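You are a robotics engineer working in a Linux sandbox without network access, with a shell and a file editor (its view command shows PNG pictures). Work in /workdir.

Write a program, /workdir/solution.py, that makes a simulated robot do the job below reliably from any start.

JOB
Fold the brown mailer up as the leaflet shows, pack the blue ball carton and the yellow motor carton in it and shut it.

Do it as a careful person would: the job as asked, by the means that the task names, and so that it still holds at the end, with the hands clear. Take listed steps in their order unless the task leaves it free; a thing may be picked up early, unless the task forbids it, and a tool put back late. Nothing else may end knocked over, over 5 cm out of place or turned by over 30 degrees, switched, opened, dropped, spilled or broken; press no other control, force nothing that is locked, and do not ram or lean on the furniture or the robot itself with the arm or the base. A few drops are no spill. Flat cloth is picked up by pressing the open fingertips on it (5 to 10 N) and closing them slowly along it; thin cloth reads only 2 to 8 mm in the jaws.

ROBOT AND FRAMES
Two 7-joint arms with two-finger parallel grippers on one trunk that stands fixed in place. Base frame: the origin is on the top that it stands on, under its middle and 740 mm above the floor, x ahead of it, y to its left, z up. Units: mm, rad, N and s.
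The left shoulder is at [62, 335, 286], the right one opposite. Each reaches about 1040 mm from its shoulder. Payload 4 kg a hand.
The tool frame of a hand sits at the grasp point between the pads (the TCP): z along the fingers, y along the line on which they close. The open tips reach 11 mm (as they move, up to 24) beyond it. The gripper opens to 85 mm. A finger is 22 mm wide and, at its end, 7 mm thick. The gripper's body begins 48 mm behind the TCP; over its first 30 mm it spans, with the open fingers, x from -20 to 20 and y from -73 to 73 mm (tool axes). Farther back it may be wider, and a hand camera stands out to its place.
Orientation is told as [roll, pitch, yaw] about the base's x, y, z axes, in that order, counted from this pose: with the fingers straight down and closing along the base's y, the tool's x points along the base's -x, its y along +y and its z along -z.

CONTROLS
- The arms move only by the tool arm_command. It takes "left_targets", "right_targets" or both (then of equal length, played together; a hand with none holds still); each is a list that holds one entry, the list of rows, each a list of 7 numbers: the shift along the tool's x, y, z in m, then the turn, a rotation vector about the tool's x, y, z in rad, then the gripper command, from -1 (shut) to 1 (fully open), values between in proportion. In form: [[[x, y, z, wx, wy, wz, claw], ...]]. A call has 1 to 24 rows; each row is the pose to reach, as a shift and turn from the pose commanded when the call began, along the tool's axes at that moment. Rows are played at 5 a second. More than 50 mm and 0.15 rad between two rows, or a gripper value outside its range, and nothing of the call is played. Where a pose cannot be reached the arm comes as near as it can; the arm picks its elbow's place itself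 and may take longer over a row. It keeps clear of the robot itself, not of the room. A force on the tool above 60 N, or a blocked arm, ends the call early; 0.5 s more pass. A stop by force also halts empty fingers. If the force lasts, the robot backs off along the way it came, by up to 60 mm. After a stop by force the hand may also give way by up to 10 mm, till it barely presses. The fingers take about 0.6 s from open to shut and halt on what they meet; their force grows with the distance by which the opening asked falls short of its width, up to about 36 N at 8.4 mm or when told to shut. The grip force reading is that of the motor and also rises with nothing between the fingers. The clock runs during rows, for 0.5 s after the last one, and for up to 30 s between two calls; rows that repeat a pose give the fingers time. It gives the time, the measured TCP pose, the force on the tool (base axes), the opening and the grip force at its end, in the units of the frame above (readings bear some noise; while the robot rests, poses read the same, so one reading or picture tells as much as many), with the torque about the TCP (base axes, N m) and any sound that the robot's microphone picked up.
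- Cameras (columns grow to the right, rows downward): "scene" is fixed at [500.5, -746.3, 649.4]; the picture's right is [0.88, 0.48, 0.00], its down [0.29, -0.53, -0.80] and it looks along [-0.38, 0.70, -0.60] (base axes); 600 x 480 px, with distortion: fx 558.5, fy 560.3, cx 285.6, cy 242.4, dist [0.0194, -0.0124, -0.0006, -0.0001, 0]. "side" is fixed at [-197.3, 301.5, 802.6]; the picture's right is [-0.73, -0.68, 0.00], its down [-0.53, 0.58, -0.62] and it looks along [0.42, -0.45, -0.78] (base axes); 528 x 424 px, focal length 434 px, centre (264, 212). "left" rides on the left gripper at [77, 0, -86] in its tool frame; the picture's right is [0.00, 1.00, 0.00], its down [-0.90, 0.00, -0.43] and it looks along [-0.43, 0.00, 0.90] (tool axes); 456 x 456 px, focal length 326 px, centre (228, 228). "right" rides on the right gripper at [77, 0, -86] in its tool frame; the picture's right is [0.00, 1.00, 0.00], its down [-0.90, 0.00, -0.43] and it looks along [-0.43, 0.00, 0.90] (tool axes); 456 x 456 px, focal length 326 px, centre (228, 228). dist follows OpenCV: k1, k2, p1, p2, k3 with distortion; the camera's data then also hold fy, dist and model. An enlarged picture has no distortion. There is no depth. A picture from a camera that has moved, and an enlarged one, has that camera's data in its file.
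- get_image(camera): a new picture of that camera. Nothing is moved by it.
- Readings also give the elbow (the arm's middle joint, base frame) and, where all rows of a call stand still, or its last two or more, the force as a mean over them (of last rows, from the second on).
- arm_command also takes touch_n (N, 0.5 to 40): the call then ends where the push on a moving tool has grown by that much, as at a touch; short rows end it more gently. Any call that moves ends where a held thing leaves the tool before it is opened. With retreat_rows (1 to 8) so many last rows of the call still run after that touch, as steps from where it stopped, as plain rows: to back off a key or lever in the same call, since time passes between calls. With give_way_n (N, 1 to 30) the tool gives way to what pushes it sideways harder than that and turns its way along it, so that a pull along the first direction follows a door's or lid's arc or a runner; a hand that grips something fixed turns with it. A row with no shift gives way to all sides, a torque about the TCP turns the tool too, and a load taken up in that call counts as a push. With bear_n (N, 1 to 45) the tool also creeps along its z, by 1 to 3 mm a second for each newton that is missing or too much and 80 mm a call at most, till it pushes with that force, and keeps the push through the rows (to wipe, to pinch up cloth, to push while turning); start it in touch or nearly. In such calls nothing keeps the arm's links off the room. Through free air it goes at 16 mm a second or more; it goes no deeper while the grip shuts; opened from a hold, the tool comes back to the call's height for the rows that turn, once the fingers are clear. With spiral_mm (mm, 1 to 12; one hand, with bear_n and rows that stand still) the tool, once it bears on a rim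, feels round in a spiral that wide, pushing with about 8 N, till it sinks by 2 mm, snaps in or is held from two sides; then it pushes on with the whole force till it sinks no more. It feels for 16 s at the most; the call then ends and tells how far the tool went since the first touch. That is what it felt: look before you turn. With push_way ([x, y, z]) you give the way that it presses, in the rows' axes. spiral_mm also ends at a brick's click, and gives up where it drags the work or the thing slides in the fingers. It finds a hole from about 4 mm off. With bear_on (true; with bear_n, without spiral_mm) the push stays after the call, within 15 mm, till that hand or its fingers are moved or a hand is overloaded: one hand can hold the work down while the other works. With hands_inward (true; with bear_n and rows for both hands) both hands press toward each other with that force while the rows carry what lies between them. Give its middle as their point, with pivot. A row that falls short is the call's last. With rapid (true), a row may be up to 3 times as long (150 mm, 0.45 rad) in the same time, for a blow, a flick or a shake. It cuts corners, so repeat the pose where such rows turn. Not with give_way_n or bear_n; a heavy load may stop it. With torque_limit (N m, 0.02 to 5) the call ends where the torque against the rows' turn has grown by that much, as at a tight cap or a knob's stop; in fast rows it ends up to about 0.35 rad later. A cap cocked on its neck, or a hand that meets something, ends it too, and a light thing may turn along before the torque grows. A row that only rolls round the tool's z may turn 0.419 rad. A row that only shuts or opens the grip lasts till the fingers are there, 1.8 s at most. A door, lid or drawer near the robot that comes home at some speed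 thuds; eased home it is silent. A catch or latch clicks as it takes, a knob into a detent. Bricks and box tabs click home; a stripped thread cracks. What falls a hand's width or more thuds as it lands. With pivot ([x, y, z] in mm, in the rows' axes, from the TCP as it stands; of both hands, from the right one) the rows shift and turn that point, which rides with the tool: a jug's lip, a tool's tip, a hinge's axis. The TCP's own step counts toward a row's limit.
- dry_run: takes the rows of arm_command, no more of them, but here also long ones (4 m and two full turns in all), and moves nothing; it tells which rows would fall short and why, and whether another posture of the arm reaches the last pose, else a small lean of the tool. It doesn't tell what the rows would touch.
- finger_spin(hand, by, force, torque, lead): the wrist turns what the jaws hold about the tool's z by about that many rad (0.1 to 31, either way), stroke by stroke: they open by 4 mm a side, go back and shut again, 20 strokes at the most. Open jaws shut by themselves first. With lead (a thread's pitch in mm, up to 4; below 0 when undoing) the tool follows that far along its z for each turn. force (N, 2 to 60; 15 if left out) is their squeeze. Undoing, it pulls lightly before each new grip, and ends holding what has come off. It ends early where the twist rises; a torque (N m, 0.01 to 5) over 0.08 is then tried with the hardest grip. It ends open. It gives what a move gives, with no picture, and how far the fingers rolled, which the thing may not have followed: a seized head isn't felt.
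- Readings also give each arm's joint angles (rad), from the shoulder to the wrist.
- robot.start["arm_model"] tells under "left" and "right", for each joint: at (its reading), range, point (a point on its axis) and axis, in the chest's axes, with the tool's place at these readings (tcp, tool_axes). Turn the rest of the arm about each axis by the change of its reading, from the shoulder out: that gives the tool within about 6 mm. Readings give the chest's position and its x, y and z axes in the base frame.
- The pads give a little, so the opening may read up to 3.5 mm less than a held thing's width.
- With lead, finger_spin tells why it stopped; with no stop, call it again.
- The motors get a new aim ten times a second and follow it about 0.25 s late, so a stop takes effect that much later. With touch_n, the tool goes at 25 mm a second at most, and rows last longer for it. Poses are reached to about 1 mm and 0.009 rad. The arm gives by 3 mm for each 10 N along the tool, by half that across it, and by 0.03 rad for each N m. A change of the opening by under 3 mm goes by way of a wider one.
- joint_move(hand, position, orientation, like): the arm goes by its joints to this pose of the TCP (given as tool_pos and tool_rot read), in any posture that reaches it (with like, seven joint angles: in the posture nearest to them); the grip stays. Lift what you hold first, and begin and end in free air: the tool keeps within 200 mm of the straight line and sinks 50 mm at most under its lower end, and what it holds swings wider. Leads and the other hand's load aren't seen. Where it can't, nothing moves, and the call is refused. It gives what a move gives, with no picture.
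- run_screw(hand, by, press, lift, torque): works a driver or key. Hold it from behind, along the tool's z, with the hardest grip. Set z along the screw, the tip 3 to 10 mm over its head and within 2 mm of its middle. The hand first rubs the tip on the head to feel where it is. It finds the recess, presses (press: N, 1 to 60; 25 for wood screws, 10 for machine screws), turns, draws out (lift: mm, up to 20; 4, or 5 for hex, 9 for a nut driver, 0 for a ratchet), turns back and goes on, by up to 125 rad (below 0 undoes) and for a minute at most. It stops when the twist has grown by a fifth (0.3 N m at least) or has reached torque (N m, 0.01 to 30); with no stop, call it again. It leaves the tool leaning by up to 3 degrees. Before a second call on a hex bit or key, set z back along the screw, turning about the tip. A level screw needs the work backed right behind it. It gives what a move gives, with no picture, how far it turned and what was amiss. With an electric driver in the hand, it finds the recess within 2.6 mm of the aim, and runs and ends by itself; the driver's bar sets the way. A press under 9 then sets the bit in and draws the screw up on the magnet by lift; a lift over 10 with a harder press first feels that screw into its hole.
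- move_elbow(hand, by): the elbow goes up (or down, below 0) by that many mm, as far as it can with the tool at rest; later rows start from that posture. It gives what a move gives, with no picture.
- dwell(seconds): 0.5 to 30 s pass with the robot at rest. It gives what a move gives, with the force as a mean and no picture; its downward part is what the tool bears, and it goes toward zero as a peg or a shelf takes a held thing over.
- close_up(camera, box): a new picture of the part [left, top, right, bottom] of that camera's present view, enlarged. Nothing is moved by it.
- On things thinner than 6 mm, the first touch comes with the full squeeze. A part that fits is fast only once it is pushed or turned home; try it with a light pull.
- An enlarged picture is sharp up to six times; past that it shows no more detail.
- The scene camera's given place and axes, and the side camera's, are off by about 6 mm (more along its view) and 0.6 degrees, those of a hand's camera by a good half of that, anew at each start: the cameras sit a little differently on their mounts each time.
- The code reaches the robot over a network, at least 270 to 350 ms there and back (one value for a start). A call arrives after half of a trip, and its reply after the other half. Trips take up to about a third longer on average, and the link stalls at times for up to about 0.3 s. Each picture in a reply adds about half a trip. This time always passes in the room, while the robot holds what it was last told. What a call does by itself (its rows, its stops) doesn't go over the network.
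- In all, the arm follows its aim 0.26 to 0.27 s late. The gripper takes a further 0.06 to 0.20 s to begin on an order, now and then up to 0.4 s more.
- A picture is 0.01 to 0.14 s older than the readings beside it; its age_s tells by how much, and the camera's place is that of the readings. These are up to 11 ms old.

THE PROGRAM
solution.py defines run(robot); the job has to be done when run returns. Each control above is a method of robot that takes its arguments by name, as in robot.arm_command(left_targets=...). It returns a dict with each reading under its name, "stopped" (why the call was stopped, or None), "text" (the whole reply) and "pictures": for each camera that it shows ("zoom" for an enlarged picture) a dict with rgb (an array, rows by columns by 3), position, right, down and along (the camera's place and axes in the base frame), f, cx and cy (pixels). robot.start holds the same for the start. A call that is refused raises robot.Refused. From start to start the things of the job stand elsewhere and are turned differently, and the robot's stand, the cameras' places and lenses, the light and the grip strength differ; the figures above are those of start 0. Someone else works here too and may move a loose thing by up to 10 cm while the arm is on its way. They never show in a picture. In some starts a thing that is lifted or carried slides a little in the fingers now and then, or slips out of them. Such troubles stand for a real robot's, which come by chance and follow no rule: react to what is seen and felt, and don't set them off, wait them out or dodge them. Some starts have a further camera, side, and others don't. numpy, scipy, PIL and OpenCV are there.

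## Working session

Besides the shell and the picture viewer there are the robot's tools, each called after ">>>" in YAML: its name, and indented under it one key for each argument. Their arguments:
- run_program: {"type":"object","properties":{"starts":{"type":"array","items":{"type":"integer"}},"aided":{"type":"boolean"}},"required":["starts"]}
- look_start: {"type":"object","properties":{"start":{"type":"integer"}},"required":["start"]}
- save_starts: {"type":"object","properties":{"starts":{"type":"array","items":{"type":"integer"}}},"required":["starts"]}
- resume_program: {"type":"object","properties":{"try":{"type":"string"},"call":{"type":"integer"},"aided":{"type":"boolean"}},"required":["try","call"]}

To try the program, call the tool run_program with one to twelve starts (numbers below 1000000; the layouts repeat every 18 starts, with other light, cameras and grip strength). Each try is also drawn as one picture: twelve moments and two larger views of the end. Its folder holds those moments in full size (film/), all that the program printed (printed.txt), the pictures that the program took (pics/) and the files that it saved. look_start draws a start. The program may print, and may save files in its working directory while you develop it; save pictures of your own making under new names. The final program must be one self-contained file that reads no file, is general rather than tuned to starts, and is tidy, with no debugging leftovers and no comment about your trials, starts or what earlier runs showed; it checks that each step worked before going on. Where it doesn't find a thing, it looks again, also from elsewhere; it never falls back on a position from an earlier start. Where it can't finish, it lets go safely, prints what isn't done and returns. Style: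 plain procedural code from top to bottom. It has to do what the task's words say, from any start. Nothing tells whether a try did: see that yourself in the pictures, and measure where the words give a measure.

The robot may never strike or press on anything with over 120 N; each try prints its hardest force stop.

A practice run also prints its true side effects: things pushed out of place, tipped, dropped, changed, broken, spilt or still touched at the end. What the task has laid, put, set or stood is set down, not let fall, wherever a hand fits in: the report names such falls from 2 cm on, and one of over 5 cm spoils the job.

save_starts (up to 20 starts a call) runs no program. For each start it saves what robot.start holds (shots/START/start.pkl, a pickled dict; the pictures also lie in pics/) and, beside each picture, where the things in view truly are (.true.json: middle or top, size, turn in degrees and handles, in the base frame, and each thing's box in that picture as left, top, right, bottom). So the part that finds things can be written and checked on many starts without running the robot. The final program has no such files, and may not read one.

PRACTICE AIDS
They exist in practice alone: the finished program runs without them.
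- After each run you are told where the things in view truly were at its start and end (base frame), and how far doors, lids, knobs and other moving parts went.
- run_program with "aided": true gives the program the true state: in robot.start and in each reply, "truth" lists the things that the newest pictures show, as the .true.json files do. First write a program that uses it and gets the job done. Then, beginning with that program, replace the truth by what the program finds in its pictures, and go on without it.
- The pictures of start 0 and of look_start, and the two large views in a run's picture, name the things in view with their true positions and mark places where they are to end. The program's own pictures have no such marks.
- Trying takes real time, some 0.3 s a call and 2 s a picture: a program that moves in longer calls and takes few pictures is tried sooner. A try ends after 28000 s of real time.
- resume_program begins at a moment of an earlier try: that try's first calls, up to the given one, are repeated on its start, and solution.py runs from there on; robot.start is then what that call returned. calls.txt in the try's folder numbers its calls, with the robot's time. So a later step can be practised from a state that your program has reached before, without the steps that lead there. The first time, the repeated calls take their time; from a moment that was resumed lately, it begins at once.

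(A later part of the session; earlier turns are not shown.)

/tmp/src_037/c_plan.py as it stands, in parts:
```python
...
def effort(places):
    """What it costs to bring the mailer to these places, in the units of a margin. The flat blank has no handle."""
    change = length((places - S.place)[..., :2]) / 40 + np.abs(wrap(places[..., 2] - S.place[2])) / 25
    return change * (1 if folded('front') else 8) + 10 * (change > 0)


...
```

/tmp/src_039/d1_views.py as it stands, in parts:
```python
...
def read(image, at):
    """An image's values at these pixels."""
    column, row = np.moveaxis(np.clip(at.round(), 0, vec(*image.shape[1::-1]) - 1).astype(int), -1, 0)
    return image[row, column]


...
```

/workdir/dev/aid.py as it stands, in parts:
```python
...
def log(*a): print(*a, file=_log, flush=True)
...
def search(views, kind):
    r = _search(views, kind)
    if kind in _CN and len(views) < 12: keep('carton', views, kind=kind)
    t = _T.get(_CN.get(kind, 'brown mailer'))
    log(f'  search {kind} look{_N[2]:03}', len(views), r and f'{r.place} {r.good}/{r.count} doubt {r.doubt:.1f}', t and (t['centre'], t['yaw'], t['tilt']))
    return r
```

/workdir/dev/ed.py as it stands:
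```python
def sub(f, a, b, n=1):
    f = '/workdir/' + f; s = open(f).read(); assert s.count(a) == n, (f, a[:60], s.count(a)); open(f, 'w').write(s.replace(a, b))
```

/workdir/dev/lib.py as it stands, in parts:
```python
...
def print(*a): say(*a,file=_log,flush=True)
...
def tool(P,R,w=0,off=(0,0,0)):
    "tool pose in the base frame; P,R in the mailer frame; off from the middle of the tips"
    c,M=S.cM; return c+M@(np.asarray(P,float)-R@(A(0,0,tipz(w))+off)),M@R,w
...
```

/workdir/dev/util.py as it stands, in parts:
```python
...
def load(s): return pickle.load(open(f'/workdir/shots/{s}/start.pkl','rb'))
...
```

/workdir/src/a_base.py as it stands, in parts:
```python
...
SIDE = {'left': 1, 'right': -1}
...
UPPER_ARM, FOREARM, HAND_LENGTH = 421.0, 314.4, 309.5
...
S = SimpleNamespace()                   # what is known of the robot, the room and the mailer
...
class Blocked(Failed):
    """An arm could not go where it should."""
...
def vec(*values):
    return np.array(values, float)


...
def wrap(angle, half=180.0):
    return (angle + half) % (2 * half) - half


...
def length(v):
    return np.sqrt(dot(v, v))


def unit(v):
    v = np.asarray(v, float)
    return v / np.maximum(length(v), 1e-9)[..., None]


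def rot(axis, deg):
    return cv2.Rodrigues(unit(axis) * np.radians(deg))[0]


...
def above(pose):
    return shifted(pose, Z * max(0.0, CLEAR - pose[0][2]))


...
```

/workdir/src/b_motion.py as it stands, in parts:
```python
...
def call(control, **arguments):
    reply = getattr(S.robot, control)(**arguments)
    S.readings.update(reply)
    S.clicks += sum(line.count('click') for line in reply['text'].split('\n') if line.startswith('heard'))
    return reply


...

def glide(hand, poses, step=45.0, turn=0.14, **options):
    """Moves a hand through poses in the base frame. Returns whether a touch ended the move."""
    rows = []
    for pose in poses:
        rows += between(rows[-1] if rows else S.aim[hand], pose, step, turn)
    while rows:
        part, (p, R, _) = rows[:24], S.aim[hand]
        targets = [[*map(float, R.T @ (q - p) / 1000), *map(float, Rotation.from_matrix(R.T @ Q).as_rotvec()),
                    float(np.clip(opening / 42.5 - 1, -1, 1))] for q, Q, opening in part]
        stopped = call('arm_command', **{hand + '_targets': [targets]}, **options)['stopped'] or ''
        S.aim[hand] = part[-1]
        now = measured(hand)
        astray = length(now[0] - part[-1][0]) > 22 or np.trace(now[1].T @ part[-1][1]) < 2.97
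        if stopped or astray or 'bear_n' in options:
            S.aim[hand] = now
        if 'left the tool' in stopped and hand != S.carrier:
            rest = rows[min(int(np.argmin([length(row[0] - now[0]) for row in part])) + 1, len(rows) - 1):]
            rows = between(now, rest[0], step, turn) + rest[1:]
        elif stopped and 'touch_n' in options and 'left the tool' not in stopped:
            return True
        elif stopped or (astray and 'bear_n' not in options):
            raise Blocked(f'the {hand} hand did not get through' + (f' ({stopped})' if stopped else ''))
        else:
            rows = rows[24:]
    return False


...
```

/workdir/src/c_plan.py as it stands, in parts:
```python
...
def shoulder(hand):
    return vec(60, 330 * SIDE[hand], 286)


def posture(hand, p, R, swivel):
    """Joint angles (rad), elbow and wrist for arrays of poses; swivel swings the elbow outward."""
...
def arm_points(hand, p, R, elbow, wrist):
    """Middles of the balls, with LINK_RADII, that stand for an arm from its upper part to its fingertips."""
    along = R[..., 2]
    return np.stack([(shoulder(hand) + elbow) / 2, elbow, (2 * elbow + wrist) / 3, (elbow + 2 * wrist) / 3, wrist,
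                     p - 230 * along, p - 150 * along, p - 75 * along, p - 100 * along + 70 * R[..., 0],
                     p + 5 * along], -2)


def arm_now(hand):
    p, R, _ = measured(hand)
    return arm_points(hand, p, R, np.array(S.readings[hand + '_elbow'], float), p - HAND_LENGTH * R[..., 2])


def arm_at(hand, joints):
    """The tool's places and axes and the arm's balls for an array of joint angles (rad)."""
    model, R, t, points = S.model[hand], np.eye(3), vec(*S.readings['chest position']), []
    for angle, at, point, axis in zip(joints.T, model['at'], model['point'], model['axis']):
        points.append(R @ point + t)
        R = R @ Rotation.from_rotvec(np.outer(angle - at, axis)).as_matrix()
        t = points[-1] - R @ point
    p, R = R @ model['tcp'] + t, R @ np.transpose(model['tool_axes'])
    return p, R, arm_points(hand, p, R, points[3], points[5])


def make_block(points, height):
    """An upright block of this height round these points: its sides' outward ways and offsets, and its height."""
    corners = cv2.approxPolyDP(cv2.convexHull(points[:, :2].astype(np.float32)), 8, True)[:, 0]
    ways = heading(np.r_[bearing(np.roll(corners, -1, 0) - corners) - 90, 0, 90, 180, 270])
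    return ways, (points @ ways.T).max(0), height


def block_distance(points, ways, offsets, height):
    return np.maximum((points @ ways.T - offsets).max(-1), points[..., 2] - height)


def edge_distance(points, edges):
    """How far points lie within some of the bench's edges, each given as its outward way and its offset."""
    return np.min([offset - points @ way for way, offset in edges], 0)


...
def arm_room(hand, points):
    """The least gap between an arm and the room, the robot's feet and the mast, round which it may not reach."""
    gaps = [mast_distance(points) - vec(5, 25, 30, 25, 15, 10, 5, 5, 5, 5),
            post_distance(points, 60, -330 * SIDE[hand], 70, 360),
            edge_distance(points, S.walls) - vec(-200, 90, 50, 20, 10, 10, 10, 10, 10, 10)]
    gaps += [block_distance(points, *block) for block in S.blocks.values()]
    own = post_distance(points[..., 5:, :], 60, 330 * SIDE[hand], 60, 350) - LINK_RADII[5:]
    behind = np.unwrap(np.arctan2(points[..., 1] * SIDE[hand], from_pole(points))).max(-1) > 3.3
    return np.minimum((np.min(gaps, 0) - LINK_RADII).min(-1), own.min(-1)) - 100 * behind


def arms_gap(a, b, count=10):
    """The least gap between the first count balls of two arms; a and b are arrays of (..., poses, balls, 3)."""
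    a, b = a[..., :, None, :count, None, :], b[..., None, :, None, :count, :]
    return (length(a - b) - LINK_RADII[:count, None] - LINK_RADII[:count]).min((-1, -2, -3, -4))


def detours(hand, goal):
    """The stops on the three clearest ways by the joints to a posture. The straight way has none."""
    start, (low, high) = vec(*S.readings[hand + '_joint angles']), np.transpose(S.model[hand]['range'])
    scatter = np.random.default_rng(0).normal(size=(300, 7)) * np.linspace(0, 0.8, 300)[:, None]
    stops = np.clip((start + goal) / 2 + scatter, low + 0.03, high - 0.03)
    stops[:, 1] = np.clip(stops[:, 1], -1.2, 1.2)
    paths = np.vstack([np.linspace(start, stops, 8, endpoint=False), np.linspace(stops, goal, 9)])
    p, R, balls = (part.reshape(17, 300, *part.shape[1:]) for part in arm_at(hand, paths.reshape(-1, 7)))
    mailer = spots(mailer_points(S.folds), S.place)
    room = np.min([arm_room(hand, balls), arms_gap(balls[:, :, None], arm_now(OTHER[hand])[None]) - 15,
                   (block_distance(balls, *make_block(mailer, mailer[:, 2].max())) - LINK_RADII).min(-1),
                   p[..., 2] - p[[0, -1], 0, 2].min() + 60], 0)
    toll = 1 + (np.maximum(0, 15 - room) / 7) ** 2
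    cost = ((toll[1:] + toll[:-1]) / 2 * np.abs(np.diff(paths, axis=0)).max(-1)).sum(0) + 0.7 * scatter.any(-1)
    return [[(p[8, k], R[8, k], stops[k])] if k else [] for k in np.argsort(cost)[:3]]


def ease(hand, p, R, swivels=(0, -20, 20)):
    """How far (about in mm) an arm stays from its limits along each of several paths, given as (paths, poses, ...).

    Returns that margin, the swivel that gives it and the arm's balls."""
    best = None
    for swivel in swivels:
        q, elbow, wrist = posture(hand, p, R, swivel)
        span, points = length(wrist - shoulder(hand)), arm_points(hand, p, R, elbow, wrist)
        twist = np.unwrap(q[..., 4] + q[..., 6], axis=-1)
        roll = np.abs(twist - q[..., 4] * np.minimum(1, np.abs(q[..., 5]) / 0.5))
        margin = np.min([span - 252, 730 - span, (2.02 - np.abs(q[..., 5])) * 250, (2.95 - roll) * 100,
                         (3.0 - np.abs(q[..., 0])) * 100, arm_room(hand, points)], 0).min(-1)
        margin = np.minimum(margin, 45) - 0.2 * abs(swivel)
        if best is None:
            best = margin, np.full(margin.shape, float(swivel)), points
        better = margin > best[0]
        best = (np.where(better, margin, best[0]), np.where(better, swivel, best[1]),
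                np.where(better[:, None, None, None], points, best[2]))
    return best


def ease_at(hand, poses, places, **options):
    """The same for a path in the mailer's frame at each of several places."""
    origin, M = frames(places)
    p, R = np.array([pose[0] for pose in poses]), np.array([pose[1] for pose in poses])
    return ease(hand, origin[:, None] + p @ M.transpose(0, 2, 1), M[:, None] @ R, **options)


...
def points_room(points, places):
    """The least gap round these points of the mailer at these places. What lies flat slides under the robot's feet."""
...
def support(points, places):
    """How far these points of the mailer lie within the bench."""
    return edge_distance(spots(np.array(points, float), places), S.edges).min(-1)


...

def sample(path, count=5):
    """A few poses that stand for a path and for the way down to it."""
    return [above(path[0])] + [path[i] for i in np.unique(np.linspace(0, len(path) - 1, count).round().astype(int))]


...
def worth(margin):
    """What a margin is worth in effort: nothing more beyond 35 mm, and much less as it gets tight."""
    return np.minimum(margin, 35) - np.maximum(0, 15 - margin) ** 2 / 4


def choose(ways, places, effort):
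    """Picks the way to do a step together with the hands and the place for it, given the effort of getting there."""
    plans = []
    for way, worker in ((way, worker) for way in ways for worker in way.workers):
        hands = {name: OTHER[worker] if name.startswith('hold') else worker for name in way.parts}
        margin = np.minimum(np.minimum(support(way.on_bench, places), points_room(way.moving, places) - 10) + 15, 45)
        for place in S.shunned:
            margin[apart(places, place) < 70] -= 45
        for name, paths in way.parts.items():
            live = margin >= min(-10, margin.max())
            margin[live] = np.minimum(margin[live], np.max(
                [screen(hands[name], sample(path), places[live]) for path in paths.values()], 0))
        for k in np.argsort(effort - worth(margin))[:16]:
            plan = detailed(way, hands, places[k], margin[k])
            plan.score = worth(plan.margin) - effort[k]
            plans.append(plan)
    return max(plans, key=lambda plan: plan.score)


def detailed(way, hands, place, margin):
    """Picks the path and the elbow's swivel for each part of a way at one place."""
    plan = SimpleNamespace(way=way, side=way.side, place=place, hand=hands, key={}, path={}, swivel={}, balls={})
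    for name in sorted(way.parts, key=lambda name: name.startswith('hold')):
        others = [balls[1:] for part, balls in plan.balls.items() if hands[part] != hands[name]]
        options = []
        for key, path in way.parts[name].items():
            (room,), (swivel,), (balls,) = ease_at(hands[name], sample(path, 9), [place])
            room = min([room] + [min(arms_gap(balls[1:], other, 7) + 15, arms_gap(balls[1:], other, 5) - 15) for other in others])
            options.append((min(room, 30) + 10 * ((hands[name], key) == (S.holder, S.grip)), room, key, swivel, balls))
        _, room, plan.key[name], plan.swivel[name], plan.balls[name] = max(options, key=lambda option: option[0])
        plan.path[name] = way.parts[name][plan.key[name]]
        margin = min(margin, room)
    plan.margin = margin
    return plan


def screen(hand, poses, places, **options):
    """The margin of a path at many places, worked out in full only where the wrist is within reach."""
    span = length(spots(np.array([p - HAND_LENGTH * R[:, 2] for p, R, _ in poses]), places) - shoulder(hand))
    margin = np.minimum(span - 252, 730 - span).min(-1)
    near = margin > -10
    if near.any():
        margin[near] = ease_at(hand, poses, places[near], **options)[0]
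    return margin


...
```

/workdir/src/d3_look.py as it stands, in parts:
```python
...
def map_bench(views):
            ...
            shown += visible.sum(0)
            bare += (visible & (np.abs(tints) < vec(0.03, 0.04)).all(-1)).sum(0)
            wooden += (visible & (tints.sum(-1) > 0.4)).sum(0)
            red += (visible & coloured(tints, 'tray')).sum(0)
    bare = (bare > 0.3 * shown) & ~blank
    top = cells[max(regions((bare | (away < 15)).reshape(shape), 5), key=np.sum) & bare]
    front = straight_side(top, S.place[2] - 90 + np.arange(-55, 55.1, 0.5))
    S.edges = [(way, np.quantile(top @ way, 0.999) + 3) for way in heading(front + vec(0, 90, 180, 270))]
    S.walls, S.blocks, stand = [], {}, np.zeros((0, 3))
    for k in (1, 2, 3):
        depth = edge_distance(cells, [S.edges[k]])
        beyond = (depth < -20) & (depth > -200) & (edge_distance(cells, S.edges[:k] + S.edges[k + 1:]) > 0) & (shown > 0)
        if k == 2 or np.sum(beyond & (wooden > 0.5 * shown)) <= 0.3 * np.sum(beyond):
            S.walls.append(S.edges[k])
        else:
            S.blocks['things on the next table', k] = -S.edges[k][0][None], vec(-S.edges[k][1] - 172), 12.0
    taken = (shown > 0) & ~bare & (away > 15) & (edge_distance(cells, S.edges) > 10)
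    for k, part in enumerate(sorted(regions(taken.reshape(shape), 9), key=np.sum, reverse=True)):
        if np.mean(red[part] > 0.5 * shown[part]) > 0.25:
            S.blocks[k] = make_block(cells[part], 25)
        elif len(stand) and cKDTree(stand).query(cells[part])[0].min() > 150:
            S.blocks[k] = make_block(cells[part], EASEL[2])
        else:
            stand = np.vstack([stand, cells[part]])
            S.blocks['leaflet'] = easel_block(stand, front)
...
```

```bash
cd /workdir && sed -n 557,562p runs/041_start49/calls.txt | cut -c1-400; cat dev/vl.py | head -30; cat > dev/drift.py <<'E'
import re, glob, pickle, sys
import numpy as np
src = ''.join(open(f).read() for f in sorted(glob.glob('/workdir/src/*.py'))); exec(src)
st = pickle.load(open('/workdir/shots/0/start.pkl', 'rb')); S.model = st['arm_model']; S.readings = dict(st)
np.set_printoptions(suppress=True, precision=2, linewidth=200)
def fk(hand, q):
    model, R, t, pts, ax = S.model[hand], np.eye(3), vec(*S.readings['chest position']), [], []
    for angle, at, point, axis in zip(q, model['at'], model['point'], model['axis']):
        pts.append(R @ point + t); ax.append(R @ axis)
        R = R @ rot(axis, np.degrees(angle - at)); t = pts[-1] - R @ point
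    p = R @ model['tcp'] + t; ax = np.array(ax)
    return p, R @ np.transpose(model['tool_axes']), np.vstack([np.cross(ax, p - np.array(pts)).T / 1000, ax.T]), pts[3]
def swivel_of(hand, p, R, elbow):
    sw = np.arange(-180, 180, 1.0)
    e = posture(hand, p[None], R[None], sw[:, None])[1]
    return sw[np.argmin(length(e - elbow))]
def swv(hand, q):
    p, R, J, e = fk(hand, q); w = p - HAND_LENGTH * R[:, 2]; line = unit(w - shoulder(hand)); top = unit(Z - line * line[2]); d = e - shoulder(hand)
    return np.degrees(np.arctan2(SIDE[hand] * d @ np.cross(top, line), d @ top))
def pairs(pattern):
    out = []
    for f in sorted(glob.glob(pattern)):
        last = {}
        for l in open(f):
            m = re.match(r'#(\d+) \S+ (\S+) (\S+) ([lr]) tip.* q\[([^]]*)\]', l)
            if not m: continue
            hand = 'left' if m.group(4) == 'l' else 'right'; q = np.array(m.group(5).split(), float)
            if m.group(2) == 'arm_c' and hand in last: out.append((f.split('/')[-2], int(m.group(1)), m.group(3), hand, last[hand], q))
            last[hand] = q
    return out
def predict(hand, q0, p1, R1, W=np.ones(7), damp=1e-4, n=12):
    q = q0.copy(); p0, R0 = fk(hand, q)[:2]; spin = Rotation.from_matrix(R0.T @ R1).as_rotvec()
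    for t in np.r_[np.arange(1, n + 1) / n, 1, 1]:
        p, R, J, _ = fk(hand, q)
        e = np.r_[(p0 + (p1 - p0) * t - p) / 1000, Rotation.from_matrix(R0 @ Rotation.from_rotvec(spin * t).as_matrix() @ R.T).as_rotvec()]
        q = q + W * (J.T @ np.linalg.solve((J * W) @ J.T + damp * np.eye(6), e))
    return q
if __name__ == '__main__':
    P = pairs('/workdir/runs/041*/log.txt'); print(len(P))
    rows = []
    for run, n, who, hand, a, b in P:
        d = wrap(swv(hand, b) - swv(hand, a))
        if abs(d) > 12:
            p1, R1 = fk(hand, b)[:2]; c = predict(hand, a, p1, R1)
            rows.append((abs(d), run, n, who[-30:], hand[0], round(swv(hand, a)), round(swv(hand, b)), round(swv(hand, c)), a, b))
    rows.sort(key=lambda r: -r[0]); print(len(rows))
    for r in rows[:40]: print(*r[1:])
E
python3 dev/drift.py
```

```text
557 1194.2 s arm_command
558 1196.0 s arm_command
559 1197.2 s arm_command
560 1199.0 s arm_command
561 1200.8 s arm_command
562 1205.3 s joint_move
import pickle, cv2, numpy as np, glob, os, sys, time
from types import SimpleNamespace
sys.path.insert(0, '/workdir/dev')
np.set_printoptions(suppress=True, precision=1, linewidth=200)
def tinted(v):
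    light = np.log(cv2.GaussianBlur(v.rgb.astype(np.float32), (0, 0), 0.7) + 4); v.tint = light[..., :2] - light[..., 1:]; return v
def load_look(f):
    d = pickle.load(open(f, 'rb')); d['views'] = [tinted(SimpleNamespace(**{**v, 'rgb': cv2.imdecode(v['rgb'], 1)})) for v in d['views']]; return d
def sheet(ims, k=300, n=5, out='/tmp/a.png'):
    cells = []
    for im in ims:
        if im.ndim == 2: im = cv2.cvtColor(im, cv2.COLOR_GRAY2RGB)
        s = k / max(im.shape[:2]); im = cv2.resize(im, None, fx=s, fy=s, interpolation=cv2.INTER_AREA); c = np.zeros((k, k, 3), np.uint8); c[:im.shape[0], :im.shape[1]] = im[:k, :k]; cells.append(c)
    while len(cells) % n: cells.append(cells[0] * 0)
    cv2.imwrite(out, np.vstack([np.hstack(cells[i:i + n]) for i in range(0, len(cells), n)])[:, :, ::-1])
exec(''.join(open(f).read() for f in sorted(glob.glob('/workdir/src/*.py'))))
def fresh():
    S.mounts = {n: np.zeros(8) for n in ('left', 'right', 'scene', 'side')}; S.casts = {n: np.zeros(2, np.float32) for n in S.mounts}; S.folds = {}; S.holder = None; S.locked = []
def from_start(n):
    import util
    st = util.load(n); fresh(); S.readings = st; S.aim = {h: (0, 0, 85.) for h in HANDS}; S.aim = {h: measured(h) for h in HANDS}
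    views = [view_of(k, p) for k, p in st['pictures'].items()]
    for v in views: balance([v])
    return views, util.truth(n)
def tplace(t): return vec(*t['centre'][:2], t['yaw'])
def overlay(view, kind, place, folds, reach=4):
    im = view.rgb.copy(); sol = posed(kind, place, folds)
    for p in pixels(view, outline_in(view, kind, sol)[2]): cv2.circle(im, tuple(p.round().astype(int).tolist()), 1, (255, 0, 0), -1)
    for p in find_edges(view, kind, sol, reach)[1]: cv2.circle(im, tuple(p.round().astype(int).tolist()), 1, (0, 255, 0), -1)
    return im
3487
125
041_start46 372 shut_lid>bend_flap r 2 73 73 [ 1.2  0.7 -0.   1.1  0.   1.3 -1. ] [-0.1  1.4 -1.3  2.1 -0.3 -0.3  0.2]
041_start38 466 shut_lid>bend_flap r 2 65 67 [ 1.3  0.8 -0.   1.  -0.   1.3 -1.1] [ 0.1  1.3 -1.2  2.2  0.  -0.5 -0.3]
041_start44 426 shut_lid>bend_flap l 2 57 58 [ 1.3  0.8  0.   1.  -0.   1.3 -1.2] [ 0.2  1.2 -1.1  2.3  0.1 -0.7 -0.5]
041_start49 561 shut_lid>bend_flap l 1 57 63 [ 1.1  0.5 -0.   1.5  0.   1.1 -1. ] [-0.2  1.  -1.3  2.3 -0.8 -0.1  0.4]
041_start46 374 shut_lid>bend_flap r 73 21 19 [-0.1  1.4 -1.3  2.1 -0.3 -0.3  0.2] [ 0.5  0.6 -0.6  1.9 -0.6  0.3 -0.2]
041_start38 468 shut_lid>bend_flap r 65 21 21 [ 0.1  1.3 -1.2  2.2  0.  -0.5 -0.3] [ 0.7  0.6 -0.6  1.9 -0.5  0.2 -0.5]
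041_start44 428 shut_lid>bend_flap l 57 15 15 [ 0.2  1.2 -1.1  2.3  0.1 -0.7 -0.5] [ 0.7  0.5 -0.5  1.9 -0.4  0.1 -0.6]
041_start41 356 roll_side r 35 -6 -5 [ 0.4  0.9 -0.8  2.  -0.9 -0.2  0. ] [ 1.1  0.7  0.2  1.8 -0.9  0.4 -0.3]
041_start39 281 roll_side l 21 -14 -17 [ 0.8  0.8 -0.5  1.9 -0.8 -0.3  2.6] [ 1.4  0.7  0.4  1.7 -0.8  0.4  2.3]
041_start41 539 shut_lid>bend_flap r 2 35 36 [ 1.3  0.8 -0.   1.1 -0.   1.3 -1.4] [ 0.5  0.9 -0.8  2.4  0.2 -1.  -0.9]
041_start47 239 look>go_and_see>swing_to r -94 -62 -61 [ 0.1 -0.7 -0.6  1.4 -0.8  1.5 -0.1] [ 1.1 -0.7 -1.2  1.8 -0.3  1.7  1.6]
041_start39 275 roll_side>enter>approach l -9 23 -25 [ 2.4  0.1  1.5  2.  -0.4  0.8  2.1] [ 0.6  0.7 -0.6  2.3 -1.  -0.4  2.8]
041_start37 71 arrange_folded>slide>lead l -3 -33 -45 [ 1.2  0.7  0.1  2.1 -1.2  0.   1. ] [ 1.8  0.9  0.8  1.8 -0.7  0.5 -0.3]
041_start36 120 arrange_folded>slide>lead l -7 -36 -41 [ 1.3  0.8  0.2  1.6 -0.7  0.4  0.7] [ 1.8  1.   0.8  1.5 -0.6  0.6 -0.4]
041_start51 328 arrange_folded>slide>lead r 2 30 29 [ 1.3  0.9  0.   1.3  0.2  0.5 -0.4] [ 0.7  1.  -0.6  1.5  0.4  0.5  0.5]
041_start44 67 arrange_folded>slide>lead l 9 -19 -19 [ 0.8  0.7 -0.2  1.9 -0.5  0.3  1.2] [ 1.6  0.8  0.5  1.8 -0.8  0.3  0.3]
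041_start41 352 roll_side r 23 50 51 [ 0.3  0.7 -0.6  2.3 -0.9 -0.1  0.1] [ 0.   1.1 -1.   2.4 -0.5 -0.5  0. ]
041_start41 541 shut_lid>bend_flap r 35 12 13 [ 0.5  0.9 -0.8  2.4  0.2 -1.  -0.9] [ 0.8  0.5 -0.4  2.  -0.3  0.1 -0.9]
041_start36 135 raise_back>approach l 1 -21 -37 [ 1.6  0.3  0.   1.7  0.6  0.6 -2.5] [ 1.8  0.9  0.5  2.  -0.1 -0.2 -2.1]
041_start44 81 raise_back>approach l 1 -21 -22 [ 1.4  0.3  0.   1.7  0.4  0.5 -2.1] [ 1.8  0.9  0.5  2.   0.4 -0.3 -2.4]
041_start44 344 fold_wing>enter>approach l -17 -39 -35 [ 1.7  0.2  1.7  2.1 -0.8  1.4 -1. ] [ 1.   0.7  1.2  2.4 -1.2  1.4 -0.3]
041_start38 418 fold_wing>pinch_lid l -14 6 7 [-0.4 -0.2 -0.9  2.1 -0.2  1.1 -2.3] [-0.4  0.1 -1.   2.3  0.1  0.8 -2.7]
041_start41 350 roll_side>enter>approach r 2 23 22 [ 0.6  0.1 -0.1  1.9 -0.4  0.9 -0.6] [ 0.3  0.7 -0.6  2.3 -0.9 -0.1  0.1]
041_start46 351 arrange_folded>slide>lead r -6 -27 -42 [ 1.2  0.7  0.2  2.  -0.8  0.1  0.7] [ 1.9  0.8  0.7  2.  -0.4  0.3 -0.8]
041_start47 132 raise_back l 5 25 22 [ 1.6  0.7 -0.1  1.7  0.1  0.7  1.8] [ 1.   0.8 -0.6  1.7 -0.1  0.7  2.2]
041_start44 96 raise_back>let_go>rise l -19 1 1 [ 1.8  0.8  0.5  2.   0.4 -0.3 -2.4] [ 1.4  0.3  0.   1.8  0.4  0.4 -2.2]
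041_start37 84 raise_back>approach l 1 -19 -56 [1.5 0.2 0.  1.9 0.6 0.6 0.6] [ 1.9  0.8  0.5  2.2 -0.  -0.4  1. ]
041_start51 143 raise_back r -18 1 0 [ 1.7  0.6  0.6  2.   0.1  0.3 -1.5] [ 1.   0.7  0.   1.7 -0.1  0.6 -1.1]
041_start44 230 roll_side>enter>approach l -17 -37 -33 [ 1.7  0.2  1.7  2.  -0.6  1.2  0.2] [ 0.9  0.8  1.   2.4 -1.5  1.1  1.2]
041_start49 125 raise_back r 23 5 5 [-0.3  0.9 -0.5  2.4 -1.1  0.3 -0.2] [-0.4  0.7 -0.1  2.2 -0.7  0.7 -0.4]
041_start41 245 arrange_folded>slide>lead r 4 23 22 [ 1.   0.6 -0.1  2.2  0.6  0.3 -1.2] [ 0.4  0.7 -0.6  2.1  0.8  0.4 -0.4]
041_start44 212 arrange_folded>slide>lead l 11 29 28 [ 0.8  0.6 -0.3  2.   0.5  0.4 -0.4] [ 0.4  0.8 -0.7  1.7  0.6  0.6  0.3]
041_start49 311 arrange_folded>slide>lead l -9 -27 -29 [ 1.5  0.6  0.3  2.1 -0.5  0.3  0.5] [ 1.9  0.8  0.7  1.8 -0.6  0.6 -0.4]
041_start39 420 fold_wing>rise l 26 8 7 [ 0.2  0.6 -0.8  2.2 -0.6 -0.1 -1.9] [ 0.4  0.2 -0.5  1.9 -0.5  0.5 -2.2]
041_start41 247 arrange_folded>slide>lead r 11 29 30 [ 0.6  0.6 -0.3  2.1  0.4  0.3  0. ] [ 0.3  0.8 -0.7  1.8  0.5  0.7  0.8]
041_start39 200 arrange_folded>slide>lead l 4 -13 -14 [ 1.1  0.6 -0.1  2.  -0.1  0.3  0.5] [ 1.6  0.7  0.4  2.  -0.3  0.4 -0.3]
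041_start51 448 arrange_folded>slide>lead r 6 -11 -11 [ 1.   0.9 -0.1  1.5 -0.5  0.6  1.4] [ 1.5  0.8  0.3  1.7 -0.8  0.3  0.6]
041_start46 133 arrange_folded>slide>lead r 9 25 25 [ 0.9  0.7 -0.2  1.9  0.5  0.5 -0.7] [ 0.5  0.8 -0.6  1.7  0.6  0.7  0.1]
041_start48 168 arrange_folded>slide>lead l -6 -23 -23 [ 1.4  0.7  0.2  1.9 -0.5  0.5  0.8] [ 1.9  0.8  0.6  1.9 -0.6  0.6 -0. ]
041_start47 137 raise_back l 25 9 10 [ 1.   0.8 -0.6  1.7 -0.1  0.7  2.2] [ 1.6  0.7 -0.2  1.8  0.1  0.6  1.8]
```

```bash
cd /workdir && cat > /tmp/q30.py <<'E'
import re, glob
for f in sorted(glob.glob('/workdir/runs/04[01]*/log.txt') + glob.glob('/workdir/runs/039*/log.txt')):
    out = []
    for l in open(f):
        if l.startswith('#') and re.search(r'(arm_c shut_lid [lr] |shut_lid>bend_flap [lr]|dwell (shut_lid>)?(bend_flap>)?wait)', l) and ('shut_lid' in l):
            g = lambda k: int((re.search(rf' {k}=(-?\d+)', l) or [0, 0])[1])
            out.append(f"{g('lid')}/{g('flap')}")
    if out: print(f.split('/')[-2], ' '.join(out[2:26]))
E
python3 /tmp/q30.py; cat > /tmp/q31.py <<'E'
exec(open('/workdir/dev/drift.py').read().split("if __name__")[0])
d = pickle.load(open('/workdir/runs/041_start49/look057.pkl', 'rb')); W = d['S']['walls']
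for q in ([-0.2, 1., -1.3, 2.3, -0.8, -0.1, 0.4],):
    p, R, J, e = fk('left', np.array(q)); print(e, [o - e @ w for w, o in W])
print(S.model['left']['range'])
E
python3 /tmp/q31.py
```

```text
039_start22 0/72 0/72 0/40 0/40 3/40 11/49 25/59 37/71 44/80 45/99 47/116 54/116 58/115 64/109 66/105 77/100 86/93 91/88 91/88 91/88 91/88
039_start24 0/72 0/72 0/40 0/40 0/40 12/49 27/55 38/66 45/75 46/96 47/113 48/116 56/115 65/106 68/105 77/100 87/92 91/88 91/88 91/88 91/88
039_start25 2/71 0/72 0/40 0/40 4/41 10/52 24/60 36/71 43/80 44/98 45/114 51/116 56/115 65/105 67/104 77/100 88/92 91/88 91/88 91/88 91/88
039_start27 0/72 0/72 0/40 0/40 4/41 11/50 26/60 38/70 45/79 46/96 47/113 55/116 59/115 66/105 68/105 79/99 89/91 91/88 91/88 91/88 91/88
039_start29 2/71 2/72 0/40 0/40 4/41 11/49 25/58 37/69 43/79 44/96 46/112 46/115 56/115 65/107 65/105 74/102 87/93 91/88 91/88 91/88 91/88
039_start32 3/72 3/72 0/40 0/40 5/41 11/52 23/65 35/74 42/84 43/100 44/115 50/116 56/116 64/108 64/110 65/106 76/101 86/94 91/88 91/88 91/88 91/88
039_start35 0/71 0/72 0/40 0/40 3/40 11/49 26/57 37/68 44/77 45/97 46/115 54/116 57/115 65/108 66/105 77/100 88/92 91/88 91/88 91/88 91/88
041_start36 0/71 0/71 0/40 0/40 3/40 11/49 26/58 38/69 44/78 45/96 46/114 48/116 58/116 66/106 68/104 76/101 88/92 91/88 91/88 91/88 91/88
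041_start38 0/71 0/71 0/40 0/40 2/40 11/48 27/55 39/66 45/76 45/96 46/113 48/114 56/113 65/105 65/105 77/100 87/93 91/88 91/88 91/88 91/88
041_start39 0/72 0/72 0/40 0/40 0/40 11/49 26/57 38/69 44/80 45/98 46/116 51/116 56/116 65/108 66/105 76/101 86/93 91/88 91/88 91/88 91/88
041_start41 0/71 0/72 0/40 0/40 0/40 11/48 26/56 37/68 44/78 44/98 45/115 46/116 55/116 64/109 65/106 77/101 87/93 91/88 91/88 91/88 91/88
041_start44 0/71 0/71 0/40 0/40 3/40 12/48 27/56 38/67 45/78 46/96 47/115 54/115 60/116 65/107 66/105 76/101 87/93 91/88 91/88 91/88 91/88
041_start46 0/73 0/73 0/41 0/41 0/41 11/48 27/54 39/66 44/77 46/96 48/115 53/115 58/115 65/106 66/105 77/101 87/92 91/88 91/88 91/88 91/88
041_start47 103/-10 103/-10 103/-10 104/-10 107/-9 106/-9 105/-9 109/-9 113/-8 117/-8 119/-8 124/-8 126/-8 127/-8 128/-8 108/-8 91/-8
041_start49 0/56 0/26 0/26 0/27 0/27 6/28 16/36 32/39 48/39 59/34 66/28 70/27 77/27 85/27 86/27 80/26 82/29 87/26 87/26 87/26 85/27 63/27 54/27 54/27
041_start51 0/72 0/72 0/40 0/40 2/40 11/50 26/58 38/68 44/78 45/97 46/115 48/116 57/115 66/106 67/105 69/104 78/100 88/91 91/88 91/88 91/88 91/88
[401.9  409.33 518.2 ] [np.float64(66.18377369042742), np.float64(428.56183759367224)]
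[[-3.05433, 3.05433], [-2.19911, 2.19911], [-3.05433, 3.05433], [0.03491, 2.53073], [-3.05433, 3.05433], [-2.04204, 2.04204], [-3.05433, 3.05433]]
```

```bash
cd /workdir && cp -r src /tmp/src_041 && cat dev/t3.py | head -70 && cat > /tmp/e1.py <<'E'
import sys; sys.path.insert(0, '/workdir/dev')
from ed import sub
C, B, F, D, E_ = 'src/c_plan.py', 'src/b_motion.py', 'src/f_steps.py', 'src/d3_look.py', 'src/e_hold.py'
sub(C, '''def arm_at(hand, joints):
    """The tool's places and axes and the arm's balls for an array of joint angles (rad)."""
    model, R, t, points = S.model[hand], np.eye(3), vec(*S.readings['chest position']), []
    for angle, at, point, axis in zip(joints.T, model['at'], model['point'], model['axis']):
        points.append(R @ point + t)
        R = R @ Rotation.from_rotvec(np.outer(angle - at, axis)).as_matrix()
        t = points[-1] - R @ point
    p, R = R @ model['tcp'] + t, R @ np.transpose(model['tool_axes'])
    return p, R, arm_points(hand, p, R, points[3], points[5])
''', '''def arm_at(hand, joints):
    """For an array of joint angles (rad): the tool's places and axes, the arm's balls and what each joint does to the tool."""
    model, R, t, points, spins = S.model[hand], np.eye(3), np.tile(S.readings['chest position'], (len(joints), 1)), [], []
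    for angle, at, point, axis in zip(joints.T, model['at'], model['point'], model['axis']):
        points.append(R @ point + t)
        R = R @ Rotation.from_rotvec(np.outer(angle - at, axis)).as_matrix()
        spins.append(R @ axis)
        t = points[-1] - R @ point
    p, R = R @ model['tcp'] + t, R @ np.transpose(model['tool_axes'])
    slopes = np.dstack([np.cross(spins, p - points) / 1000, spins]).swapaxes(0, 1)
    return p, R, arm_points(hand, p, R, points[3], points[5]), slopes


def follow(hand, joints, p, R):
    """Joint angles and balls along several paths of rows, in which the elbow drifts so that the joints move least."""
    history = []
    for goal, turned in zip(p.swapaxes(0, 1), R.swapaxes(0, 1)):
        size = 2
        while size > 1:
            at, now, _, slopes = arm_at(hand, joints)
            miss = np.hstack([(goal - at) / 1000, Rotation.from_matrix(turned @ now.swapaxes(1, 2)).as_rotvec()])
            size = min(size - 1 if history else 0, 0)
        history.append(joints)
''')
E
echo
```

```text
"""Offline dry run of the planning: true places stand in for vision."""
import sys,time,os; sys.path.insert(0,'/workdir/dev')
import fake
os.makedirs('/tmp/t3_'+sys.argv[1],exist_ok=True); os.chdir('/tmp/t3_'+sys.argv[1]); exec(open('/workdir/solution.py').read())
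import util
def survey():
    S.place=true_place(); S.folds=dict(FLAT); ty=vec(*_T['blue ball carton']['centre'])
    for h in HANDS: pan(h)
    front={4:-45,6:-45,13:-45,11:180,15:180}.get(LAYOUT,0)
    off={0:362,1:380,2:363,3:375,4:330,5:365,6:373,7:355,8:360,9:320,10:405,11:130,12:360,13:350,14:365,15:130,16:420,17:410}[LAYOUT]
    w=heading(front+vec(0,90,180,270)); o=ty@w[1]+260
    S.edges=list(zip(w,[off,o,800-off,1260-o])); S.walls=S.edges[1:3]
    S.cartons={k:vec(*_T[n]['centre'][:2],_T[n]['yaw']) for k,n in _CN.items()}
    S.blocks={0:make_block(spots(grid((-65,65),(-85,85),[0]),(S.cartons['blue']+S.cartons['yellow'])/2),25)}
    if LAYOUT==11: S.blocks[1]=make_block(np.array([(290,150,0),(400,-265,0),(660,-330,0),(660,190,0)],float),270)
    elif LAYOUT==15: S.blocks[1]=make_block(np.array([(345,90,0),(345,-340,0),(660,-400,0),(660,150,0)],float),270)
    else: S.blocks[1]=make_block(spots(grid((-210,210),(0,250),[0]),vec(*(S.place[:2]+(off-S.place[:2]@w[0,:2]-450)*w[0,:2]),front+90)),270)
    maps=pickle.load(open('/workdir/dev/maps.pkl','rb'))
    if LAYOUT in maps: S.edges,S.walls,S.blocks=maps[LAYOUT]
def look(unsure=(),quick=False): pass
def find_carton(name): return S.cartons[name]
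def fit(views,kind,place,*a): return SimpleNamespace(share=1,place=place)
def check_carton(*a): pass
_lock=lock_side
def lock_side(*a): _lock(*a); return True
_sd=set_down
def set_down(name,pick,place,most): S.carrier,S.cartons[name]=None,place; rise(pick.hand)
_arr=arrange
def arrange(ways):
    a=S.place; p=_arr(ways); print(f'[{p.margin:.0f}'+(f' @{S.place[0]:.0f},{S.place[1]:.0f},{wrap(S.place[2]):.0f}' if a is not S.place else '')+']',end=''); return p
def report(tag): print(tag[:7],end=' ')
JOB=(('s',survey),)+JOB[1:]
for LAYOUT in map(int,sys.argv[1:]):
    _T.clear(); _N[1]=time.time(); print(LAYOUT,end=' '); f=fake.Fake(LAYOUT,globals()); run(f); print('   ',round(f.t),round(time.time()-_N[1]))
```

```bash
cd /workdir && cat > /tmp/e1.py <<'E'
import sys; sys.path.insert(0, '/workdir/dev')
from ed import sub
C, B, F, D, E_ = 'src/c_plan.py', 'src/b_motion.py', 'src/f_steps.py', 'src/d3_look.py', 'src/e_hold.py'
sub(C, '''def arm_at(hand, joints):
    """The tool's places and axes and the arm's balls for an array of joint angles (rad)."""
    model, R, t, points = S.model[hand], np.eye(3), vec(*S.readings['chest position']), []
    for angle, at, point, axis in zip(joints.T, model['at'], model['point'], model['axis']):
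        points.append(R @ point + t)
        R = R @ Rotation.from_rotvec(np.outer(angle - at, axis)).as_matrix()
        t = points[-1] - R @ point
    p, R = R @ model['tcp'] + t, R @ np.transpose(model['tool_axes'])
    return p, R, arm_points(hand, p, R, points[3], points[5])
''', '''def arm_at(hand, joints):
    """For an array of joint angles (rad): the tool's places and axes, the arm's balls and how each joint moves the tool."""
    model, R, t = S.model[hand], np.eye(3), np.tile(S.readings['chest position'], (len(joints), 1))
    points, spins = [], []
    for angle, at, point, axis in zip(joints.T, model['at'], model['point'], model['axis']):
        points.append(R @ point + t)
        R = R @ Rotation.from_rotvec(np.outer(angle - at, axis)).as_matrix()
        spins.append(R @ axis)
        t = points[-1] - R @ point
    p, R = R @ model['tcp'] + t, R @ np.transpose(model['tool_axes'])
    slopes = np.dstack([np.cross(spins, p - points) / 1000, spins]).swapaxes(0, 1)
    return p, R, arm_points(hand, p, R, points[3], points[5]), slopes


def follow(hand, joints, p, R):
    """Joint angles and balls along several paths of rows. The elbow drifts so that the joints move as little as they can."""
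    history = []
    at, now, balls, slopes = arm_at(hand, joints)
    for goal, turned in zip(p.swapaxes(0, 1), R.swapaxes(0, 1)):
        for parts in range(int(max(length(goal - at).max() / 40, np.abs(turned - now).max() / 0.1)) + 1, 0, -1):
            miss = np.hstack([(goal - at) / 1000, Rotation.from_matrix(turned @ now.swapaxes(1, 2)).as_rotvec()])
            change = np.linalg.solve(slopes @ slopes.swapaxes(1, 2) + 1e-4 * np.eye(7), slopes @ miss[..., None])
            joints = joints + change[..., 0] / parts
            at, now, balls, slopes = arm_at(hand, joints)
        history.append((joints, balls))
    return [np.stack(part, 1) for part in zip(*history)]
''')
sub(C, "for part in arm_at(hand, paths.reshape(-1, 7)))", "for part in arm_at(hand, paths.reshape(-1, 7))[:3])")
sub(C, "vec(-200, 90, 50, 20, 10, 10, 10, 10, 10, 10)", "vec(-200, 75, 45, 20, 10, 10, 10, 10, 10, 10)")
sub(C, '''def ease(hand, p, R, swivels=(0, -20, 20)):''', '''def ease(hand, p, R, swivels=(0, -20, 20), drift=False):''')
sub(C, '''        twist = np.unwrap(q[..., 4] + q[..., 6], axis=-1)
''', '''        if drift:
            q, points = follow(hand, q[:, 0], p, R)
        twist = np.unwrap(q[..., 4] + q[..., 6], axis=-1)
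''')
sub(C, '''        for k in np.argsort(effort - worth(margin))[:16]:
            plan = detailed(way, hands, places[k], margin[k])
            plan.score = worth(plan.margin) - effort[k]
            plans.append(plan)
''', '''        best = np.argsort(effort - worth(margin))[:40]
        plans.append(detailed(way, hands, places[best], margin[best], effort[best]))
''')
s = open(C).read(); a = s.index('def detailed('); b = s.index('def screen(')
open(C, 'w').write(s[:a] + '''def detailed(way, hands, places, margin, effort):
    """Picks the path and the elbow's swivel for each part of a way at each of a few places, and then the place."""
    keys, swivels, arms, each = {}, {}, {}, np.arange(len(places))
    for name in sorted(way.parts, key=lambda name: name.startswith('hold')):
        options = way.parts[name]
        room, swivel, balls = map(np.array, zip(*(ease_at(hands[name], [above(path[0])] + path, places, drift=True)
                                                  for path in options.values())))
        balls = balls[:, :, spread(balls.shape[2], 11)]
        for other in (arms[part][:, 1:] for part in arms if hands[part] != hands[name]):
            room = np.min([room, arms_gap(balls[:, :, 1:], other, 7) + 15, arms_gap(balls[:, :, 1:], other, 5) - 15], 0)
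        held = np.array([[(hands[name], key) == (S.holder, S.grip)] for key in options])
        picks = np.argmax(np.minimum(room, 30) + 10 * held + room / 1000, 0)
        keys[name], swivels[name], arms[name] = [list(options)[i] for i in picks], swivel[picks, each], balls[picks, each]
        margin = np.minimum(margin, room[picks, each])
    k = np.argmax(worth(margin) - effort)
    key, swivel, balls = ({name: picked[name][k] for name in way.parts} for picked in (keys, swivels, arms))
    return SimpleNamespace(side=way.side, place=places[k], margin=margin[k], score=worth(margin[k]) - effort[k], hand=hands,
                           key=key, swivel=swivel, balls=balls, path={name: way.parts[name][key[name]] for name in key})


''' + s[b:])
sub(C, '''def sample(path, count=5):
    """A few poses that stand for a path and for the way down to it."""
    return [above(path[0])] + [path[i] for i in np.unique(np.linspace(0, len(path) - 1, count).round().astype(int))]
''', '''def spread(count, most):
    """At most so many of the numbers below count, evenly spread."""
    return np.unique(np.linspace(0, count - 1, most).round().astype(int))


def sample(path):
    """A few poses that stand for a path and for the way down to it."""
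    return [above(path[0])] + [path[i] for i in spread(len(path), 5)]
''')
sub(C, '''        margin = np.minimum(np.minimum(support(way.on_bench, places), points_room(way.moving, places) - 10) + 15, 45)
''', '''        room = points_room(way.moving, places)
        margin = np.min([support(way.on_bench, places) + 15, room + 5, 3 * room + 5], 0).clip(None, 45)
''')
# guard in glide
sub(B, '''def glide(hand, poses, step=45.0, turn=0.14, **options):''', '''def clear_rows(hand, rows):
    """As many of these rows as an arm can follow before its elbow drifts close to a wall."""
    p, R = (np.array([[row[i] for row in rows]]) for i in (0, 1))
    balls = follow(hand, np.array([S.readings[hand + '_joint angles']]), p, R)[1][0]
    least = min(105, edge_distance(arm_now(hand)[1:4], S.walls).min() - 10)
    return rows[:np.argmax(np.r_[edge_distance(balls[:, 1:4], S.walls).min(-1) < least, True])]


def glide(hand, poses, step=45.0, turn=0.14, **options):''')
sub(B, '''        part, (p, R, _) = rows[:24], S.aim[hand]
''', '''        if len(clear_rows(hand, rows[:24])) < len(rows[:4]):
            call('move_elbow', hand=hand, by=100)
        part, (p, R, _) = clear_rows(hand, rows[:24]), S.aim[hand]
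        if not part:
            raise Blocked(f'the {hand} elbow is too close to a wall')
''')
sub(B, "            rows = rows[24:]", "            rows = rows[len(part):]")
# table or wall
sub(D, '''    S.walls, S.blocks, stand = [], {}, np.zeros((0, 3))
    for k in (1, 2, 3):
        depth = edge_distance(cells, [S.edges[k]])
        beyond = (depth < -20) & (depth > -200) & (edge_distance(cells, S.edges[:k] + S.edges[k + 1:]) > 0) & (shown > 0)
        if k == 2 or np.sum(beyond & (wooden > 0.5 * shown)) <= 0.3 * np.sum(beyond):
            S.walls.append(S.edges[k])
        else:
            S.blocks['things on the next table', k] = -S.edges[k][0][None], vec(-S.edges[k][1] - 172), 12.0
''', '''    S.walls, S.blocks, stand = S.edges[1:], {}, np.zeros((0, 3))
    wood = cells[(wooden > 0.5 * shown) & (edge_distance(cells, S.edges[::2]) > 0)]
    beyond = [np.sum(np.abs(edge_distance(wood, [edge]) + 110) < 90) for edge in S.edges[1::2]]
    if max(beyond) >= 20:
        way, offset = S.walls.pop(2 * np.argmax(beyond))
        S.blocks['things on the next table'] = -way[None], vec(-offset - 172), 12.0
''')
E
python3 /tmp/e1.py; grep -n "plan.way\|\.way\b" src/*.py; cat /tmp/q25.py; sed -n 1,80p dev/fake.py
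```

```text
exec(open('/workdir/dev/q4.py').read())
import inspect
src=open('/workdir/src/d3_look.py').read(); src=src[src.index('def map_bench'):src.index('def fixed_views')]
src=src.replace("        if k == 2 or","        W.append((k, int(beyond.sum()), int(np.sum(beyond & (wooden > 0.5 * shown))), int(np.sum(beyond & (wooden > 0.2 * shown))), int(np.sum(beyond & (wooden > 0)))))\n        if k == 2 or")
exec(src)
for f in sorted(glob.glob('runs/04[1]*/look001.pkl')):
    W=[]; d=restore(f); map_bench(d['views']); n=int(f.split('start')[1].split('/')[0])
    t=vec(*S.place) if 'order tray' not in d['truth'] else vec(*d['truth']['order tray']['centre']); side=1 if (t-S.place*vec(1,1,0))@S.edges[1][0]>0 else 3
    print(n,n%18,'tray end',side,W[0],W[2],len(S.walls),[int(o) for _,o in S.edges], [(k,b[2]) for k,b in S.blocks.items() if isinstance(k,int) and b[2]>30])
"""A kinematic stand-in for the robot, to catch coding errors offline."""
import pickle, numpy as np
from scipy.spatial.transform import Rotation
class Fake:
    class Refused(Exception): pass
    def __init__(s, n, G):
        s.start = pickle.load(open(f'/workdir/shots/{n}/start.pkl', 'rb')); s.G = G; s.r = dict(s.start); s.t = 0
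        import util; s.start['truth'] = list(util.truth(n).values()); s.cmd = {}
    def pose(s, h): return np.array(s.r[h + '_tool_pos'], float), Rotation.from_euler('xyz', s.r[h + '_tool_rot']).as_matrix() @ s.G['DOWN']
    def put(s, h, p, R):
        s.r[h + '_tool_pos'] = list(p); s.r[h + '_tool_rot'] = list(Rotation.from_matrix(R @ s.G['DOWN']).as_euler('xyz'))
        q, e, _ = s.G['posture'](h, np.array(p), R, 0.0); s.r[h + '_elbow'] = list(e); s.r[h + '_joint angles'] = list(q)
    def out(s, dt, stopped=None):
        s.t += dt; s.r.update(time_s=s.t, text='', stopped=stopped); s.r.pop('truth', None); return dict(s.r)
    def joint_move(s, hand, position, orientation, like):
        s.put(hand, position, Rotation.from_euler('xyz', orientation).as_matrix() @ s.G['DOWN']); s.r[hand + '_joint angles'] = like; return s.out(3)
    def arm_command(s, **kw):
        for h in ('left', 'right'):
            if h + '_targets' in kw:
                rows = kw[h + '_targets'][0]; r = np.array(rows[-1]); p, R = s.pose(h)
                s.put(h, p + R @ r[:3] * 1000, R @ Rotation.from_rotvec(r[3:6]).as_matrix()); s.r[h + '_grip_width'] = max(2.8, (r[6] + 1) * 42.5)
                s.r[h + '_contact_force'] = [0, 0, kw.get('bear_n', 0)]
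        return s.out(len(rows) / 5 + 1.2, 'touch' if kw.get('touch_n') == 2 else None)
    def dwell(s, seconds): return s.out(seconds)
    def move_elbow(s, **kw): return s.out(2)
    def get_image(s, camera):
        p = dict(s.start['pictures'][camera])
        if camera in ('left', 'right'):
            q, R = s.pose(camera); C = R @ s.G['EYE_AXES']; p.update(position=q + R @ s.G['EYE'], right=C[:, 0], down=C[:, 1], along=C[:, 2])
        return {**s.out(.5), 'pictures': {camera: p}}
```

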